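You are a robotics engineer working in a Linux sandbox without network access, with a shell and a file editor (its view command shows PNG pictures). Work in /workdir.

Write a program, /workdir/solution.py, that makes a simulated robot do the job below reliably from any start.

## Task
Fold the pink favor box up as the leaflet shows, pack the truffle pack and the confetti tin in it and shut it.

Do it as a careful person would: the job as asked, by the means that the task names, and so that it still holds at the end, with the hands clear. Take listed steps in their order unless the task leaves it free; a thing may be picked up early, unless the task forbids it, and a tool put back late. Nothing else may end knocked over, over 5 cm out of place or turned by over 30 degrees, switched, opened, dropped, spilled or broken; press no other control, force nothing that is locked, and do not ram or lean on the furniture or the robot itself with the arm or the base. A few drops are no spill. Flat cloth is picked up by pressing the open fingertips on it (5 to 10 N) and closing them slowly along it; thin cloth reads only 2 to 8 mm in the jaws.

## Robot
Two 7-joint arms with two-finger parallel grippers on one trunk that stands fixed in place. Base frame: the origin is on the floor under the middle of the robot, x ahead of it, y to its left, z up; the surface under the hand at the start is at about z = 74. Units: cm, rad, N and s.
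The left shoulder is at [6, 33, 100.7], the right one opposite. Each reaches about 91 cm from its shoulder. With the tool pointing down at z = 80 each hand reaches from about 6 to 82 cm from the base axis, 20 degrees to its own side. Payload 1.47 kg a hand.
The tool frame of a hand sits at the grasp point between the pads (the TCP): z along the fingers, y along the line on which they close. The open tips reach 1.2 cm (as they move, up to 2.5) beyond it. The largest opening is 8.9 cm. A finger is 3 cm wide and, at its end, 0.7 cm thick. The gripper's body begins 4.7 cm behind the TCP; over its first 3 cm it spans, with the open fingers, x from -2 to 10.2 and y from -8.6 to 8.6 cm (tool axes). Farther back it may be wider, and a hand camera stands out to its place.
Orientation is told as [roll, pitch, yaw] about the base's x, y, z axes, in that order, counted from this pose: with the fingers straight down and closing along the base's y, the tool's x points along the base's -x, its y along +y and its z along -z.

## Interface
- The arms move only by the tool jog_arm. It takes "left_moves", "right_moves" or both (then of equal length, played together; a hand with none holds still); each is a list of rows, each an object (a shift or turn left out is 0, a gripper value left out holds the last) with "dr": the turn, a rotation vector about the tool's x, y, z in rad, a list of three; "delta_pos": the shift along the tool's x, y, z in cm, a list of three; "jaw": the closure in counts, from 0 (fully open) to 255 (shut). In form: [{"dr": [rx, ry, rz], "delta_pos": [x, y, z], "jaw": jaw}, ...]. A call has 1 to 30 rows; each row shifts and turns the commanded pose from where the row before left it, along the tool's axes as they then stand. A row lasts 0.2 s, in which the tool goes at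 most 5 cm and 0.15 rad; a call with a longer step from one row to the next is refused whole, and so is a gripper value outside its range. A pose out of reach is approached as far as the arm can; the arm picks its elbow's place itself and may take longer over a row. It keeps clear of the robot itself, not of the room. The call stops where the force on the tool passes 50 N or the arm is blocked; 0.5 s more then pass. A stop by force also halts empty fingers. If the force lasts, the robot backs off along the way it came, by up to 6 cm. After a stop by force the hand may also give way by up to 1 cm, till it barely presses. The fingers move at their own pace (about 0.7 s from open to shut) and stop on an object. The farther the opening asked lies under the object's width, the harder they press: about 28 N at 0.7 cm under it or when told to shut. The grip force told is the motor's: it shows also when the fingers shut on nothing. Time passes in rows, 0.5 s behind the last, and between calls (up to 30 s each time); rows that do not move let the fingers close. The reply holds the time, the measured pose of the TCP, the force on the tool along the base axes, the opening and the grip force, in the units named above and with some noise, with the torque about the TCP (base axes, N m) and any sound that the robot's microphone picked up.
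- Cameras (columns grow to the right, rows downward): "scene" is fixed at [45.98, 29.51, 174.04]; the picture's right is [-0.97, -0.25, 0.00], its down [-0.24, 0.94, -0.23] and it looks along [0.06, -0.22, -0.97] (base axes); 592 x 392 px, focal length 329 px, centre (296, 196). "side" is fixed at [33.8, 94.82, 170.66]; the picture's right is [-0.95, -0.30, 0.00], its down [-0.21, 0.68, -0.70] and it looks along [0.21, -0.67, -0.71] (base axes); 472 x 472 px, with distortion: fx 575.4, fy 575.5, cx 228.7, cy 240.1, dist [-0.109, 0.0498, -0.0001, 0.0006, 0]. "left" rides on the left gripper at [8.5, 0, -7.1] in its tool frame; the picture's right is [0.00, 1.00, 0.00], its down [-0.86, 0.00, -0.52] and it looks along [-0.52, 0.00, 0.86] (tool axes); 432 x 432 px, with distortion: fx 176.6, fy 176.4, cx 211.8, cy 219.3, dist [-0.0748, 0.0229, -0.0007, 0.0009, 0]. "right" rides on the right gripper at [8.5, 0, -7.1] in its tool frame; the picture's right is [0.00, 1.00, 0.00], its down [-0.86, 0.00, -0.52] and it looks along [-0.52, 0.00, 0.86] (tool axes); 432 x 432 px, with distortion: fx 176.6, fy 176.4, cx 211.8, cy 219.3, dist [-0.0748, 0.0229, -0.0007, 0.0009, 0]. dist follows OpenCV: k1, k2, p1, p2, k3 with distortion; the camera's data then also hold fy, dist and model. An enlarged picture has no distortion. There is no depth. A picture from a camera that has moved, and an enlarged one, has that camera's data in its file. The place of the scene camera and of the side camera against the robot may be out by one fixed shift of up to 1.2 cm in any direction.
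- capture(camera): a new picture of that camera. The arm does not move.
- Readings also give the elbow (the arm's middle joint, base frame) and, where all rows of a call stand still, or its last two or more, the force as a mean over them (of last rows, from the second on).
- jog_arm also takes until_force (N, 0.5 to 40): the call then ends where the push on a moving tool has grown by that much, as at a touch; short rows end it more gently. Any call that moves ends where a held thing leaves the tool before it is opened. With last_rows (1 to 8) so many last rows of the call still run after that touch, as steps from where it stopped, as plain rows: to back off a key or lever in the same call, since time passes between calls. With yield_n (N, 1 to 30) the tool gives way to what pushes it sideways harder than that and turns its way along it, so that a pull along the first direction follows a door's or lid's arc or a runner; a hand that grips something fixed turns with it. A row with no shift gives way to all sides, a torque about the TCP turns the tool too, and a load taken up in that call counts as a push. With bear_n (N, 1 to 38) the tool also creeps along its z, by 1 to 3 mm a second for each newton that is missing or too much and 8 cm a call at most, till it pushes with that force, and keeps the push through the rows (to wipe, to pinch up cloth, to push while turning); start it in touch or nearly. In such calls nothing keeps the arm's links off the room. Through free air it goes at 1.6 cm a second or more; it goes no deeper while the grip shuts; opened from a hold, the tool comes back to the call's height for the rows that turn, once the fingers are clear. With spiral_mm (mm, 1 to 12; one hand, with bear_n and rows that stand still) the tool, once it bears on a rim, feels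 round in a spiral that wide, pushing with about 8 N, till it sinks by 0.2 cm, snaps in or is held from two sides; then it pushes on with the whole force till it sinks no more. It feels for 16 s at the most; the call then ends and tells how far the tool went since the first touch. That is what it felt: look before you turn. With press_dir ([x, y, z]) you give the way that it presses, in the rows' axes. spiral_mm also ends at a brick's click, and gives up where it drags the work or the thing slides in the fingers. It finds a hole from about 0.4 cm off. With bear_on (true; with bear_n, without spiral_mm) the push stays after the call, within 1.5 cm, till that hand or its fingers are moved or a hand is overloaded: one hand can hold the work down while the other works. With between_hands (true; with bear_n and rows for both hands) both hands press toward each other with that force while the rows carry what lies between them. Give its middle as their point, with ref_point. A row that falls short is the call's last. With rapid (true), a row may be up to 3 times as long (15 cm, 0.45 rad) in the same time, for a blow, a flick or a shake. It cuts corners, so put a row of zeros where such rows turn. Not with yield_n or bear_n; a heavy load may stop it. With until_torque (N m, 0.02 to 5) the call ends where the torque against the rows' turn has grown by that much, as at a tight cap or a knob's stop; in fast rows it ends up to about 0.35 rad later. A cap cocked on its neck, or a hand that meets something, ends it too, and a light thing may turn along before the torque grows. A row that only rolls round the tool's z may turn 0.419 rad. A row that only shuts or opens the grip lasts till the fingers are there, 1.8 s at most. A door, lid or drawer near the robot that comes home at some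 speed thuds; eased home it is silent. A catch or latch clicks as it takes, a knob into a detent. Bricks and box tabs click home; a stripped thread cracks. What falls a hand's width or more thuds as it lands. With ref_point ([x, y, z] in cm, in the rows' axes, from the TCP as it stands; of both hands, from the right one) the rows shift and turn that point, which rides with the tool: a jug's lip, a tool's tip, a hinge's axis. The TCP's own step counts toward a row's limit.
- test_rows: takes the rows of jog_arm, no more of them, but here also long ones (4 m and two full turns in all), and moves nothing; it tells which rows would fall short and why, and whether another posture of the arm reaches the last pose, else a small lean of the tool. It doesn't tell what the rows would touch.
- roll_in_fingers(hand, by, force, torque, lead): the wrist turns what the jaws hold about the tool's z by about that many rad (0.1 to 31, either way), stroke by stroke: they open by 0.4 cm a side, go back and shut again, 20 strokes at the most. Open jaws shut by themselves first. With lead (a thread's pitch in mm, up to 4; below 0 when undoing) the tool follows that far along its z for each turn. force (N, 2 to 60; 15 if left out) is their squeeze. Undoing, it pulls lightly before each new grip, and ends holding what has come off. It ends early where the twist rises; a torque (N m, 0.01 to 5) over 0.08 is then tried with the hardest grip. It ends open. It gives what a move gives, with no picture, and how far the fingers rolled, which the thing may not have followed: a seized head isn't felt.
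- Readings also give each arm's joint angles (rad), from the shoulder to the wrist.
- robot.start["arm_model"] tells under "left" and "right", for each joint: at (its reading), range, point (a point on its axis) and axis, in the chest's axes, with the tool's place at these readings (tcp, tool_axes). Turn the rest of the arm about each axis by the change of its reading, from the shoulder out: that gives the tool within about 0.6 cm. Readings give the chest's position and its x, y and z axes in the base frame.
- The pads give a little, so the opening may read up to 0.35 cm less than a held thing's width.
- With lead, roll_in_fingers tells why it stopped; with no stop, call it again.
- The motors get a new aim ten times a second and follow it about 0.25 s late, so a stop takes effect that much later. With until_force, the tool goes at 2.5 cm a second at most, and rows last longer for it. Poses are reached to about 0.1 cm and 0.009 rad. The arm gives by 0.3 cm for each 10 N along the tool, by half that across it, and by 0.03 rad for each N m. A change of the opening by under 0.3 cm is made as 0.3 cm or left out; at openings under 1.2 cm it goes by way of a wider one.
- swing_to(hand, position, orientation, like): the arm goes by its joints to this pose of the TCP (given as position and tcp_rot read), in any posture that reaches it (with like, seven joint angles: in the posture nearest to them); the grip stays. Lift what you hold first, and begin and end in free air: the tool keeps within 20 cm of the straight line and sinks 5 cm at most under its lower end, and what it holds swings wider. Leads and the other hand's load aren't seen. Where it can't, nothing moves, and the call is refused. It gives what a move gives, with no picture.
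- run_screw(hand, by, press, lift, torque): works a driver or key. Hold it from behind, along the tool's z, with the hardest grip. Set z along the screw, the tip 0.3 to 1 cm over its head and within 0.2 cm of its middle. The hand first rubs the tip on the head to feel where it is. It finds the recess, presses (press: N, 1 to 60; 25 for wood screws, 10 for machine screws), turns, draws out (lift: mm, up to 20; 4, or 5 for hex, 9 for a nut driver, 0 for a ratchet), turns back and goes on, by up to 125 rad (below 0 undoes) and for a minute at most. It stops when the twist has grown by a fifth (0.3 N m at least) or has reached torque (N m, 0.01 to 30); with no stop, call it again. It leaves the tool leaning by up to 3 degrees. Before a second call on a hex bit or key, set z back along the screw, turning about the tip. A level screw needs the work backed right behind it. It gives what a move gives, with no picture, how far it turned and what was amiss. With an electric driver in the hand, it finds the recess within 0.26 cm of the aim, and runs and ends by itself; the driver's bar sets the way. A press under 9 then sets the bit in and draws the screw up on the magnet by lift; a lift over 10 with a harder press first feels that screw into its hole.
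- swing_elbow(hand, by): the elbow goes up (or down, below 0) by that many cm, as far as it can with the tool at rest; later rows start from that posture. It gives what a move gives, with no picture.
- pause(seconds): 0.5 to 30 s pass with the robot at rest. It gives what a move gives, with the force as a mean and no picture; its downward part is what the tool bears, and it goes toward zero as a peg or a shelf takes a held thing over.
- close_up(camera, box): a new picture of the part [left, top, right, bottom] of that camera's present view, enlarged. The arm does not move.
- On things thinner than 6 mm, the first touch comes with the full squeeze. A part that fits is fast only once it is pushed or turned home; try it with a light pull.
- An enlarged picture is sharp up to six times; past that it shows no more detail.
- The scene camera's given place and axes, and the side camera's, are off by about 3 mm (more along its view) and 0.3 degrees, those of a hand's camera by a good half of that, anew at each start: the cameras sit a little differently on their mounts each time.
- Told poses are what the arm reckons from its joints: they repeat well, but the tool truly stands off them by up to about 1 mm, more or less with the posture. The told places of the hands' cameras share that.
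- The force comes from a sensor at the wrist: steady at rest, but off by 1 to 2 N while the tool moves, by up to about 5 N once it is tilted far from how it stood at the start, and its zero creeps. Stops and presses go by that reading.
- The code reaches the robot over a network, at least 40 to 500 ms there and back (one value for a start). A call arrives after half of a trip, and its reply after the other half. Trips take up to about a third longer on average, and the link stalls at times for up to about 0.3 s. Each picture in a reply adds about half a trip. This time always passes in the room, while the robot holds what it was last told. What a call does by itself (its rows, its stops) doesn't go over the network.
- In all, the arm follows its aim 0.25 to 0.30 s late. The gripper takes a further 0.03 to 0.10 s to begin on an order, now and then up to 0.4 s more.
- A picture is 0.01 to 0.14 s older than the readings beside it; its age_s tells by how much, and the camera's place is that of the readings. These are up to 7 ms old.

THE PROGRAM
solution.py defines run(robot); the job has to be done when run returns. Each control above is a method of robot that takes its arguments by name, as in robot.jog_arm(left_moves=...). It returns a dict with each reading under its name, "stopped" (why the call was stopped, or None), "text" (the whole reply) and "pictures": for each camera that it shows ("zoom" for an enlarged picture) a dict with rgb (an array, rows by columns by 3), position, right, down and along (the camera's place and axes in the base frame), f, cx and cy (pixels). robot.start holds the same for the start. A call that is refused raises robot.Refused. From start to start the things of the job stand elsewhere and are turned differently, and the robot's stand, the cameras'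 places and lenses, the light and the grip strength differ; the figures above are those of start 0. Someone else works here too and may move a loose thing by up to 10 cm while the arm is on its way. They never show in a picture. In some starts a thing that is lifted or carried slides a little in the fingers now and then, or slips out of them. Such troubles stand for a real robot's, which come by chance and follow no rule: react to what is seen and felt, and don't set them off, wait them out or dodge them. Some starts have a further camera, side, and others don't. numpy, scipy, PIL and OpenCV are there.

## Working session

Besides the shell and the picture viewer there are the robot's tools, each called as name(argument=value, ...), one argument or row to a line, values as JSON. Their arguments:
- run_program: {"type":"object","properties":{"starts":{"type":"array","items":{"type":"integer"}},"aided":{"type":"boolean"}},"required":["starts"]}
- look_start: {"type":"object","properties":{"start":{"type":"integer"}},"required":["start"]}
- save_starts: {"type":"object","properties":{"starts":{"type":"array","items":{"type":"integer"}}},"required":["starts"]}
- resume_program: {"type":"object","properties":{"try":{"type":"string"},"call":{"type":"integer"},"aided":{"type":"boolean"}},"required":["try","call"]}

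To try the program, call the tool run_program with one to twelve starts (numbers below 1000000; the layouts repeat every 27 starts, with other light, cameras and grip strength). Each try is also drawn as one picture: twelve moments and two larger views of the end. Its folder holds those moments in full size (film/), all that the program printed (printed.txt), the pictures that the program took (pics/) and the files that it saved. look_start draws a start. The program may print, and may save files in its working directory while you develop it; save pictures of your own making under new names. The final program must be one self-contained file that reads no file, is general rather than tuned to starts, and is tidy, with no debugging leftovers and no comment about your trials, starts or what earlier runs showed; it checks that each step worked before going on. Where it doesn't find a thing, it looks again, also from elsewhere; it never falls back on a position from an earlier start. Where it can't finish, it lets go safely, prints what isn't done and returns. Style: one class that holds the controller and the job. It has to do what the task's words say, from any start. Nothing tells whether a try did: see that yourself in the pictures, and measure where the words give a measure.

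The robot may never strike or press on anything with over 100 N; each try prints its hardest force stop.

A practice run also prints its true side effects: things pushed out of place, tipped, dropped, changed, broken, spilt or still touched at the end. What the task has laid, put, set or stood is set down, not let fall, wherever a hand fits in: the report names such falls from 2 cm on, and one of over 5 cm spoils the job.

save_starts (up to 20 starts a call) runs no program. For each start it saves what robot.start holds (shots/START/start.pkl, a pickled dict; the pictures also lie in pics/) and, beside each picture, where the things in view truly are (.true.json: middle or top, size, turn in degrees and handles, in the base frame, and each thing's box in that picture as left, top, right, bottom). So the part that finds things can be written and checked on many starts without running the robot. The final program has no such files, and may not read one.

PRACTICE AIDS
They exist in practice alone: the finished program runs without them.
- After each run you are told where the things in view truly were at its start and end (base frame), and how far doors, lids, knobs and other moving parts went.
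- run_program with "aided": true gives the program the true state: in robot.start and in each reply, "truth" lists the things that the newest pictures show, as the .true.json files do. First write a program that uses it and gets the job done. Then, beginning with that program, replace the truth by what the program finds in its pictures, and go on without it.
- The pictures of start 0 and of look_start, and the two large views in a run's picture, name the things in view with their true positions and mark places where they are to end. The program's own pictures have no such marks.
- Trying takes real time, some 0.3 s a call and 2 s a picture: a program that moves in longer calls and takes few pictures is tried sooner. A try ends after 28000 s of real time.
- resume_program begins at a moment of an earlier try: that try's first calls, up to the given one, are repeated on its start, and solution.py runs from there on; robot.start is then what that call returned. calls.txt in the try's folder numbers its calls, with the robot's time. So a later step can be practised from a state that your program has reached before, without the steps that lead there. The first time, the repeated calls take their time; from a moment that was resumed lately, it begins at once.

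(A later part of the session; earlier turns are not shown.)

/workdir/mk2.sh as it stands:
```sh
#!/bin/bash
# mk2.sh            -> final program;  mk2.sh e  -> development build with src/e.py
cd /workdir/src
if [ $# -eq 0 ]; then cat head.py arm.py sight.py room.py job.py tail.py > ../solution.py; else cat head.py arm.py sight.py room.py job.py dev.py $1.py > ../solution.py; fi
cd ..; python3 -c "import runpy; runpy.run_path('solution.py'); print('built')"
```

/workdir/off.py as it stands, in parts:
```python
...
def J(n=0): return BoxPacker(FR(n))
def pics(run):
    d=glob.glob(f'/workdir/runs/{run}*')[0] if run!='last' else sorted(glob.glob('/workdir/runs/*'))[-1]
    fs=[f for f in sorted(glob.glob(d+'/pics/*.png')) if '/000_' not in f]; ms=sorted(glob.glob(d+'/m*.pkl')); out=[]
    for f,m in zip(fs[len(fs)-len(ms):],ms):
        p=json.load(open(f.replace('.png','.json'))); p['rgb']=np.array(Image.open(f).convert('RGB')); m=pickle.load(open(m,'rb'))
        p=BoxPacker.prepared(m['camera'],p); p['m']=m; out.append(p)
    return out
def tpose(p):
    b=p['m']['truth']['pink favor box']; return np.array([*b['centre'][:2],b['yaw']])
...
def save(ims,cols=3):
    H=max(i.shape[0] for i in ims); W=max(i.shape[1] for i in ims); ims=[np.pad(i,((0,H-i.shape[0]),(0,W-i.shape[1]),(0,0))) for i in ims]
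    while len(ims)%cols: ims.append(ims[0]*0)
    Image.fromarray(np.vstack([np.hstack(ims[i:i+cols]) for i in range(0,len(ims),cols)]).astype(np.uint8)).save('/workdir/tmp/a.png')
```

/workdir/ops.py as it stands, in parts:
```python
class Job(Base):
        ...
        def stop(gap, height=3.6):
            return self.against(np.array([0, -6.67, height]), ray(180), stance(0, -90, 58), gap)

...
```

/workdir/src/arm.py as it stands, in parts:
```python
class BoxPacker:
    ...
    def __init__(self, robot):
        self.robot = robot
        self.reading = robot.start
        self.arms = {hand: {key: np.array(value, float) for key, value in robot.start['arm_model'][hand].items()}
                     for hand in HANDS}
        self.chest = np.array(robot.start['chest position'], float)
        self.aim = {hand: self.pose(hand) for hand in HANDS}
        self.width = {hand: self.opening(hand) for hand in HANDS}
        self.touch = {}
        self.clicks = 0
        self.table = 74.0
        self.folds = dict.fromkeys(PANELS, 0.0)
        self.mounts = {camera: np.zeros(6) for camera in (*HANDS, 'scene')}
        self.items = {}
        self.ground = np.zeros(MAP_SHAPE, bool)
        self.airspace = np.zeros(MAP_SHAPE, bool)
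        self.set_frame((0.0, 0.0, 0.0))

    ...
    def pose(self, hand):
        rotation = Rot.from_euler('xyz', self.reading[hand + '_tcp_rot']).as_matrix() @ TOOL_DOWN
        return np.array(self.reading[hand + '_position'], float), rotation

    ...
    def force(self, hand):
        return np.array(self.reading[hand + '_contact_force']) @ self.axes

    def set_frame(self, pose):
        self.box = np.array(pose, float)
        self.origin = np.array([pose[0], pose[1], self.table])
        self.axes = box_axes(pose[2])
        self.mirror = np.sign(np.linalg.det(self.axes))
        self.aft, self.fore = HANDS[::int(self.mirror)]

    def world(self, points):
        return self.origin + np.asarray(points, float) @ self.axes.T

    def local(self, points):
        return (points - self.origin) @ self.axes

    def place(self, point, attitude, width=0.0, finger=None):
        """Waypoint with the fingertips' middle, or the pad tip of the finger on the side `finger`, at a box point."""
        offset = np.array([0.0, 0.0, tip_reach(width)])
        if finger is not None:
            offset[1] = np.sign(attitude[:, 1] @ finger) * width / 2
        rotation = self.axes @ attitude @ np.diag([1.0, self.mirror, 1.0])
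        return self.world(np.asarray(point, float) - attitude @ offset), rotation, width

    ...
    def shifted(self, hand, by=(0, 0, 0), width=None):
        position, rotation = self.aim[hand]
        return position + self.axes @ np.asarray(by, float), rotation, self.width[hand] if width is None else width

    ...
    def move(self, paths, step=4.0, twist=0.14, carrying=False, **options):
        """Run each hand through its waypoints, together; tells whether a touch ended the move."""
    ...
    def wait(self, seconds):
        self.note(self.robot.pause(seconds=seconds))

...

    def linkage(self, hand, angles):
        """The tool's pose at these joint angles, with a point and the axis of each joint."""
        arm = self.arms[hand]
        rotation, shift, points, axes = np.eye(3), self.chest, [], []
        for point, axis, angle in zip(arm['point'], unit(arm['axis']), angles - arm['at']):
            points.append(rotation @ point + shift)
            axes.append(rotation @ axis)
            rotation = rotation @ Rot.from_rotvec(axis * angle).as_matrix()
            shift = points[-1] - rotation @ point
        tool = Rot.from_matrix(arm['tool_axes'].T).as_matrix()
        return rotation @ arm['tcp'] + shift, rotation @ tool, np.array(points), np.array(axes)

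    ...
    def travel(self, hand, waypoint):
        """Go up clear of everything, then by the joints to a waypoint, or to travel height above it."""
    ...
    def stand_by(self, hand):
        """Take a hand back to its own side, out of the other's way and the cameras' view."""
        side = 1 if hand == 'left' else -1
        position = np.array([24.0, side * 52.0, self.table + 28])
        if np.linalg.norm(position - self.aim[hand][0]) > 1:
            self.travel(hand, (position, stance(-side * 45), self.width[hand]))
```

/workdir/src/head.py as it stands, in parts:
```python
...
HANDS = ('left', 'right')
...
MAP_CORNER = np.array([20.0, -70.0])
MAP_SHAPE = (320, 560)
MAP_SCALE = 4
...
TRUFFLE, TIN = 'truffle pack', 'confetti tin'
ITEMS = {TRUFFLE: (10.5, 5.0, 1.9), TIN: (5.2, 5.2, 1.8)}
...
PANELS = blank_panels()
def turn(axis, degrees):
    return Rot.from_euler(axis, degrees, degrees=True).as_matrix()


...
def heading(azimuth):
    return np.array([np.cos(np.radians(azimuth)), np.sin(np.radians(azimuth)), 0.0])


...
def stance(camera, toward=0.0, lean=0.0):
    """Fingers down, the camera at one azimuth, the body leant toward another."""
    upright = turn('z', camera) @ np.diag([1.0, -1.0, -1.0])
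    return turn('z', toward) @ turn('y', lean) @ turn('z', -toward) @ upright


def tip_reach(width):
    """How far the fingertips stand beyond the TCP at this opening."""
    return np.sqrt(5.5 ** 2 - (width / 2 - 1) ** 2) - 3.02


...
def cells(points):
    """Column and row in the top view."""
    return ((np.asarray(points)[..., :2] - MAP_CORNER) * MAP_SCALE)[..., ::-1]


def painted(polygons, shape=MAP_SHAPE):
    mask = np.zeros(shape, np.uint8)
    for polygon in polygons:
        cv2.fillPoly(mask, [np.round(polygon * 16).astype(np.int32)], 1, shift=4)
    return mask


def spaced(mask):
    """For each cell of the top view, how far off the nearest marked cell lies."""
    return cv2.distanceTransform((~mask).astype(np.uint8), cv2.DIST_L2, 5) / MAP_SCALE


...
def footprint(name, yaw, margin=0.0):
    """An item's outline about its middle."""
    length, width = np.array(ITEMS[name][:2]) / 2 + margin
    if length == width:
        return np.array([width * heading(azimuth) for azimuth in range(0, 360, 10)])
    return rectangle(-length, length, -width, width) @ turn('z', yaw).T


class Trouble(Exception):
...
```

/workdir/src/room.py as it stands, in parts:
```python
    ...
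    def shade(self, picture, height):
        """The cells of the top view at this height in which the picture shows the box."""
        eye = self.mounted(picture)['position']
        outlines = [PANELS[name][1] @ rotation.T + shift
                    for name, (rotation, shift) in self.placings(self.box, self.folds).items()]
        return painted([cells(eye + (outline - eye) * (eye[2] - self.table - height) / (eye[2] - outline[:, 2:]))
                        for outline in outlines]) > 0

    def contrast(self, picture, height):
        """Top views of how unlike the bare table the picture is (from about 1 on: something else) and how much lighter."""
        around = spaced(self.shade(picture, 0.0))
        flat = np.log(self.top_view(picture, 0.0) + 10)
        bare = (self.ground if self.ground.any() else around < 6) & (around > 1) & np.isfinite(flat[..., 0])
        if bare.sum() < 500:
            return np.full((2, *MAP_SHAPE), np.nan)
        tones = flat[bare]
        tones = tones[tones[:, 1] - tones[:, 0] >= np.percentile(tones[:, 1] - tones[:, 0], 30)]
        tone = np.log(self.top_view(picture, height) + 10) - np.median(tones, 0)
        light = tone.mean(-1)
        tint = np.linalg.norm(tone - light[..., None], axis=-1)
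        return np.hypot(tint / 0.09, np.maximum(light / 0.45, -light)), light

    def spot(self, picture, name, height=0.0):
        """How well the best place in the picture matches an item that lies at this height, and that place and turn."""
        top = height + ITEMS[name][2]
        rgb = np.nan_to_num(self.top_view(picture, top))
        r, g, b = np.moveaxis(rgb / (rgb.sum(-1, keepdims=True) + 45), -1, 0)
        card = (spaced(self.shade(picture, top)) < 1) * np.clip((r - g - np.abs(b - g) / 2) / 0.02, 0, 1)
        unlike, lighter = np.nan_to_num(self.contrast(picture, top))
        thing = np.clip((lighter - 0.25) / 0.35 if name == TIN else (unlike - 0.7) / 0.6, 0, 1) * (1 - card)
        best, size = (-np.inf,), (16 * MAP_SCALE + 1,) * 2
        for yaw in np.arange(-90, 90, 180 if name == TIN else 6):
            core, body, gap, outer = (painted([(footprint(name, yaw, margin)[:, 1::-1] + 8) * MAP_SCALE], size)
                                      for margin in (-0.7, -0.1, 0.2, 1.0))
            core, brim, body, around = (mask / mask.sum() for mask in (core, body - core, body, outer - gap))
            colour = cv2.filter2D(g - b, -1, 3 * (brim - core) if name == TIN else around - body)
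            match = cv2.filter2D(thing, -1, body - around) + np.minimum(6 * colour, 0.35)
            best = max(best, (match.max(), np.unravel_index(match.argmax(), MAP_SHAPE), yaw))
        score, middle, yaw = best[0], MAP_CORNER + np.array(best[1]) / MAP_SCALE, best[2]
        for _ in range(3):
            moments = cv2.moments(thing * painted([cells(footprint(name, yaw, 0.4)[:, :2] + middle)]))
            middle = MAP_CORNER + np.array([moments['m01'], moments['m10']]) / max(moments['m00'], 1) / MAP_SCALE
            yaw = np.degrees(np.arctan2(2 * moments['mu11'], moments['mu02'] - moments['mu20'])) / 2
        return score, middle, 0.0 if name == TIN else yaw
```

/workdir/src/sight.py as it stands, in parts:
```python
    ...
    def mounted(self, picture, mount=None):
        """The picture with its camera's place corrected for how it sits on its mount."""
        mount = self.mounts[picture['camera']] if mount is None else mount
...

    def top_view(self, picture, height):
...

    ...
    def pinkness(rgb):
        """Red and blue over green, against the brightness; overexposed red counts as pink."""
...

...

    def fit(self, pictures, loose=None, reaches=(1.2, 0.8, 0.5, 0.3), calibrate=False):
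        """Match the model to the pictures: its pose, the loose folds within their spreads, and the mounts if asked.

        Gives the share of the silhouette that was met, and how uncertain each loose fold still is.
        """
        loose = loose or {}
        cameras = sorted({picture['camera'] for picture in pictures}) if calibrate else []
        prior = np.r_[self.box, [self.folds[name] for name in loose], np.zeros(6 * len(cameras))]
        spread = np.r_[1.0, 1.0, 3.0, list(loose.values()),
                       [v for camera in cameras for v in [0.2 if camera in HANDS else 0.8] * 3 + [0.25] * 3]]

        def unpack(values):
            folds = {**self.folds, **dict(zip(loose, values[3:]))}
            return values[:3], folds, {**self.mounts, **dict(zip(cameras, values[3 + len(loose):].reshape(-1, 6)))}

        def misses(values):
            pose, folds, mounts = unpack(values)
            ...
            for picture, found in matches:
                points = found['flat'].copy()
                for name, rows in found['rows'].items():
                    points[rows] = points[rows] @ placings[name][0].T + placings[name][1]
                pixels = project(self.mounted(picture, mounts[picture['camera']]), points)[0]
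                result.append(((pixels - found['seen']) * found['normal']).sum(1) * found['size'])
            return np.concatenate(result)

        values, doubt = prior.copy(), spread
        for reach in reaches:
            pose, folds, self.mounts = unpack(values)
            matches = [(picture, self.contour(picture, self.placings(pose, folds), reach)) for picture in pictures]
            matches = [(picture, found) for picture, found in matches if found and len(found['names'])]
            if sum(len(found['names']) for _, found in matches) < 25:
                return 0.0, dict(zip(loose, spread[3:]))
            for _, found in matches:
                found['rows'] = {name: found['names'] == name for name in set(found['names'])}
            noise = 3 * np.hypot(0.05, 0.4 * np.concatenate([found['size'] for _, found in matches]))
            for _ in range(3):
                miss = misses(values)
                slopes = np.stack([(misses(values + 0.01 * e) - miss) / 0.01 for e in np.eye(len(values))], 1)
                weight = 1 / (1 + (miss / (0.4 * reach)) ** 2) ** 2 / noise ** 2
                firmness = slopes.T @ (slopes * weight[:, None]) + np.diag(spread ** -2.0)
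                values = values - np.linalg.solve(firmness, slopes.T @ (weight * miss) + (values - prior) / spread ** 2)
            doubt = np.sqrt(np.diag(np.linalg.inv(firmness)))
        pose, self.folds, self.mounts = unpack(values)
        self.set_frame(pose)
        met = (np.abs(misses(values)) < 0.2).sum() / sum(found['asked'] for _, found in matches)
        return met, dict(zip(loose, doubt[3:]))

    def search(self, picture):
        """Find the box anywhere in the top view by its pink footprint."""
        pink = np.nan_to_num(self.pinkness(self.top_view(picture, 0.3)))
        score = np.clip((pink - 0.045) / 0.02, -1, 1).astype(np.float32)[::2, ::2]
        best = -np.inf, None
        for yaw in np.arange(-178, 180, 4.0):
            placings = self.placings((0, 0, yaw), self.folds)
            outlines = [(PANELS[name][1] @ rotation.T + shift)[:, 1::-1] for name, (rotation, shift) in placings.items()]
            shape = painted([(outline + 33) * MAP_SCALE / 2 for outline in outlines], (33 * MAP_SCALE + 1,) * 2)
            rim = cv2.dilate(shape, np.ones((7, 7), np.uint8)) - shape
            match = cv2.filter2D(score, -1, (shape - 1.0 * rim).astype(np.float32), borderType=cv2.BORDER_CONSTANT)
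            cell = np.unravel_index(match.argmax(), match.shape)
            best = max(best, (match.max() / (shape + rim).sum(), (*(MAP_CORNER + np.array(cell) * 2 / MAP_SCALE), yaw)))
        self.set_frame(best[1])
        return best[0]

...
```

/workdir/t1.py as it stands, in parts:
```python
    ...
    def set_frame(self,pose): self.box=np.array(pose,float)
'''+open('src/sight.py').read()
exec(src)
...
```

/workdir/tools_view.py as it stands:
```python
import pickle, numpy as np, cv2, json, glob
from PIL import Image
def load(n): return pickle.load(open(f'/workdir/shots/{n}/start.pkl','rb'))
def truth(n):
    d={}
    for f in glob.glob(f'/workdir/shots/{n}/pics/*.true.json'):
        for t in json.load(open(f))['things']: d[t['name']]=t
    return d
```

```bash
cd /workdir
python3 - <<'E'
s=open('src/sight.py').read()
a=s.index("    def search(self, picture):")
s=s[:a]+'''    def gauge(self, picture, name):
        """Set one fold to the angle, near or far from the expected one, at which the model best covers the pink."""
        picture = self.mounted(picture)
        pink = np.clip((self.pinkness(picture['rgb']) - 0.015) / 0.03, -1, 1) * (picture['rgb'].max(-1) > 45)
        pixel_area = (np.linalg.norm(picture['position'] - self.origin) / picture['f']) ** 2

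        def merit(angle):
            faces = self.faces(picture, self.placings(self.box, {**self.folds, name: angle}))
            cover = painted([pixels for _, pixels, _ in faces.values()], pink.shape)
            return (cover * pink).sum() * pixel_area - 0.06 * abs(angle - self.folds[name])
        self.folds[name] = max([self.folds[name], *range(0, 111, 6)], key=merit)

    def search(self, picture, yaws):
        """Find the box anywhere in the top view by its pink footprint."""
        height = 3.0 if any(self.folds.values()) else 0.3
        pink = np.nan_to_num(self.pinkness(self.top_view(picture, height)))
        score = np.clip((pink - 0.045) / 0.02, -1, 1).astype(np.float32)[::2, ::2]
        best = -np.inf, None
        for yaw in yaws:
            placings = self.placings((0, 0, yaw), self.folds)
            outlines = [(PANELS[name][1] @ rotation.T + shift)[:, 1::-1] for name, (rotation, shift) in placings.items()]
            shape = painted([(outline + 33) * MAP_SCALE / 2 for outline in outlines], (33 * MAP_SCALE + 1,) * 2)
            rim = cv2.dilate(shape, np.ones((7, 7), np.uint8)) - shape
            match = cv2.filter2D(score, -1, (shape - 1.0 * rim).astype(np.float32), borderType=cv2.BORDER_CONSTANT)
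            cell = np.unravel_index(match.argmax(), match.shape)
            best = max(best, (match.max(), (*(MAP_CORNER + np.array(cell) * 2 / MAP_SCALE), yaw)))
        self.set_frame(best[1])

    def look(self, hand, point, height, camera=0.0, lean=10.0):
        """A picture by the hand's camera from straight above a box point."""
        attitude = stance(camera, camera + 180, lean)
        tips = np.array([*point[:2], height]) - attitude @ (8.5, 0.0, -7.1 - tip_reach(0.0))
        self.travel(hand, self.place(tips, attitude))
        self.wait(0.5)
        return self.picture(hand)

    def overviews(self):
        """Pictures of the whole table, one after the other: by the scene camera, then by each hand."""
        for hand in HANDS:
            self.stand_by(hand)
        yield self.picture('scene')
        for hand, y in zip(HANDS, (18.0, -18.0)):
            picture = self.look(hand, self.local(np.array([50.0, y, 0.0])), 40, self.azimuth(0.0), 30)
            self.stand_by(hand)
            yield picture

    def find_box(self, yaws):
        former = self.box
        for picture in self.overviews():
            self.search(picture, yaws)
            if self.fit([picture], reaches=(2.5, 2.0, 1.2, 0.8, 0.5)) > 0.45:
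                return picture
        self.set_frame(former)
        raise Trouble('the box was not found')

    def locate(self, hand, loose=(), above=(0, 4), height=30, lean=10):
        """Look at the box and measure its pose and the loose folds; search for it where it has moved."""
        former = self.box, dict(self.folds)
        for attempt in range(3):
            picture = self.look(hand, np.add(above, (-3 * (attempt == 2), 0)), height, lean=lean)
            for searched in (False, True):
                if searched:
                    self.search(picture, former[0][2] + np.arange(-40, 41, 4.0))
                self.fit([picture], reaches=(2.0, 1.2, 0.8))
                for name in loose:
                    self.gauge(picture, name)
                if self.fit([picture], loose) > (0.4 if self.touch else 0.55):
                    return picture
                self.set_frame(former[0])
                self.folds = dict(former[1])
            if attempt == 0 and not self.touch:
                self.find_box(former[0][2] + np.arange(-60, 61, 4.0))
                former = self.box, former[1]
        raise Trouble('the box does not look as it should')
'''
s=s.replace('''    def fit(self, pictures, loose=None, reaches=(1.2, 0.8, 0.5, 0.3), calibrate=False):
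        """Match the model to the pictures: its pose, the loose folds within their spreads, and the mounts if asked.

        Gives the share of the silhouette that was met, and how uncertain each loose fold still is.
        """
        loose = loose or {}
''','''    def fit(self, pictures, loose=(), reaches=(1.2, 0.8, 0.5, 0.3), calibrate=False):
        """Match the model's pose, its loose folds and, if asked, the mounts; gives the share of the silhouette met."""
''')
s=s.replace("list(loose.values()),","[10.0] * len(loose),").replace("values, doubt = prior.copy(), spread","values = prior.copy()")
s=s.replace("return 0.0, dict(zip(loose, spread[3:]))","return 0.0").replace("            doubt = np.sqrt(np.diag(np.linalg.inv(firmness)))\n","")
s=s.replace('''        met = (np.abs(misses(values)) < 0.2).sum() / sum(found['asked'] for _, found in matches)
        return met, dict(zip(loose, doubt[3:]))''','''        return (np.abs(misses(values)) < 0.6 * reaches[-1]).sum() / sum(found['asked'] for _, found in matches)''')
open('src/sight.py','w').write(s)

s=open('src/arm.py').read()
s=s.replace('''    def place(self, point''','''    def azimuth(self, degrees):
        """The box azimuth of a base-frame azimuth."""
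        x, y, _ = heading(degrees) @ self.axes
        return np.degrees(np.arctan2(y, x))

    def place(self, point''')
s=s.replace('''        self.ground = np.zeros(MAP_SHAPE, bool)
        self.airspace = np.zeros(MAP_SHAPE, bool)
''','''        self.edge, self.end = MAP_CORNER[0], np.inf
        self.bare = np.zeros(MAP_SHAPE, bool)
''')
s=s.replace('''    def linkage(self''','''    def insist(self, hand, waypoint):
        """Make up for the arm's give till the hand truly stands at the waypoint, or meets a firm stop."""
        for _ in range(4):
            lack = (waypoint[0] - self.pose(hand)[0]) @ self.axes
            if np.linalg.norm(lack) < 0.08 or np.linalg.norm(self.force(hand)) > 20:
                return
            self.move({hand: self.shifted(hand, 0.9 * lack)}, step=0.3)

    def linkage(self''')
open('src/arm.py','w').write(s)

s=open('src/room.py').read()
s=s.replace("(self.ground if self.ground.any() else around < 6)","(self.bare if self.bare.any() else around < 6)")
s=s.replace('''        return score, middle, 0.0 if name == TIN else yaw
''','''        return score > (0.95 if name == TIN else 0.75), middle, 0.0 if name == TIN else yaw

    def outline(self, name, margin=0.0):
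        """The cells that an item takes where it was last seen."""
        middle, yaw = self.items[name]
        return painted([cells(footprint(name, yaw, margin)[:, :2] + middle)]) > 0

    def chart(self, picture):
        """Add to the map of the bare table what this picture shows of it, or what only the box and the items hide."""
        plain = ndimage.binary_opening(self.contrast(picture, 0.0)[0] < 1.0, iterations=2)
        hidden = spaced(self.shade(picture, 0.0)) < 1.0
        for name in self.items:
            hidden |= self.outline(name, 1.5)
        x, y = np.indices(MAP_SHAPE) / MAP_SCALE + MAP_CORNER[:, None, None]
        if not self.bare.any():
            ahead = np.abs(y - self.box[1]) < 28
            self.edge = x[np.argmax((plain & ahead).sum(1) > 0.6 * (~hidden & ahead).sum(1) + 10), 0]
            band = (x > self.edge + 2) & (x < self.edge + 32)
            self.end = y[0, np.flatnonzero((plain & band).sum(0) > 0.6 * (~hidden & band).sum(0) + 10)[-1]]
        patches = ndimage.label((self.bare | plain | hidden) & (x > self.edge) & (y < self.end))[0]
        self.bare = patches == np.bincount(patches[patches > 0]).argmax()

    def clearance(self):
        """For each cell, how far off the nearest of the other things on the table stands."""
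        x, y = np.indices(MAP_SHAPE) / MAP_SCALE + MAP_CORNER[:, None, None]
        things = ndimage.binary_opening(~self.bare & (x > self.edge + 2.5) & (y < self.end - 2.5), iterations=2)
        return spaced(things) - spaced(~things) - 0.7

    def hand_for(self, point):
        return 'left' if point[1] > self.box[1] else 'right'

    def find(self, name, height=0.0):
        """Look closely at an item where it was last seen, else search for it; gives the hand that is over it."""
        def guesses():
            if name in self.items:
                yield self.items[name][0]
            for picture in self.overviews():
                yield self.spot(picture, name)[1]
        for middle in guesses():
            for _ in range(2):
                hand = self.hand_for(middle)
                self.stand_by(HANDS[hand == 'left'])
                middle = np.clip(middle, (self.edge, -55), (82, 55))
                picture = self.look(hand, self.local(np.array([*middle, 0])), 26, self.azimuth(0.0), 20)
                seen, *self.items[name] = self.spot(picture, name, height)
                if not seen:
                    del self.items[name]
                    break
                if np.linalg.norm(self.items[name][0] - middle) < 3:
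                    self.chart(picture)
                    return hand
                middle = self.items[name][0]
        raise Trouble(f'the {name} was not found')

    def survey(self):
        """Find the blank and the items, and map the table."""
        overview = self.find_box(np.arange(-178, 180, 4.0))
        near = self.locate(self.hand_for((0, self.box[1] + self.world((0, 4, 0))[1])))
        self.fit([overview, near], reaches=(2.0, 1.2, 0.8, 0.5), calibrate=True)
        for name in ITEMS:
            seen, *place = self.spot(overview, name)
            if seen:
                self.items[name] = place
        self.chart(overview)
        for name in ITEMS:
            self.find(name)
''')
s=s.replace('"""How well the best place in the picture matches an item that lies at this height, and that place and turn."""','"""Whether the picture shows an item lying at this height, and the likeliest place and turn for it."""')
open('src/room.py','w').write(s)
E
cat > t4.py <<'E'
from off import *
ims=[]
for n in (12,15,6,4):
    P=pics(f'050_start{n}'); T=tpose(P[0]); j=J(); j.set_frame(T); print(j.fit([P[0],P[2]],reaches=(2.0, 1.2, 0.8, 0.5),calibrate=True))
    for name in ITEMS:
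        seen,*pl=j.spot(P[0],name); j.items[name]=pl; print(seen,pl[0]-P[0]['m']['truth'][name]['centre'][:2])
    for i in (0,8):
        j.chart(P[i]); c=j.clearance(); im=np.stack([np.clip(c*20+60,0,255)]*3,-1); im[~j.bare,0]=200; ims.append(im[::-1,::-1][30:300,40:540])
    print(n,j.edge,j.end)
save(ims,2)
E
python3 t4.py
```

```text
0.9219380888290714
True [-0.11  0.58]
True [ 0.27 -0.08]
12 33.75 44.75
0.9959568733153639
True [-0.3   0.24]
True [-0.11 -0.33]
15 33.25 44.5
0.9892183288409704
True [0.03 0.25]
True [-0.02 -0.18]
6 43.5 34.75
0.912751677852349
True [0.08 0.21]
True [ 0.09 -0.35]
4 48.25 39.5
```

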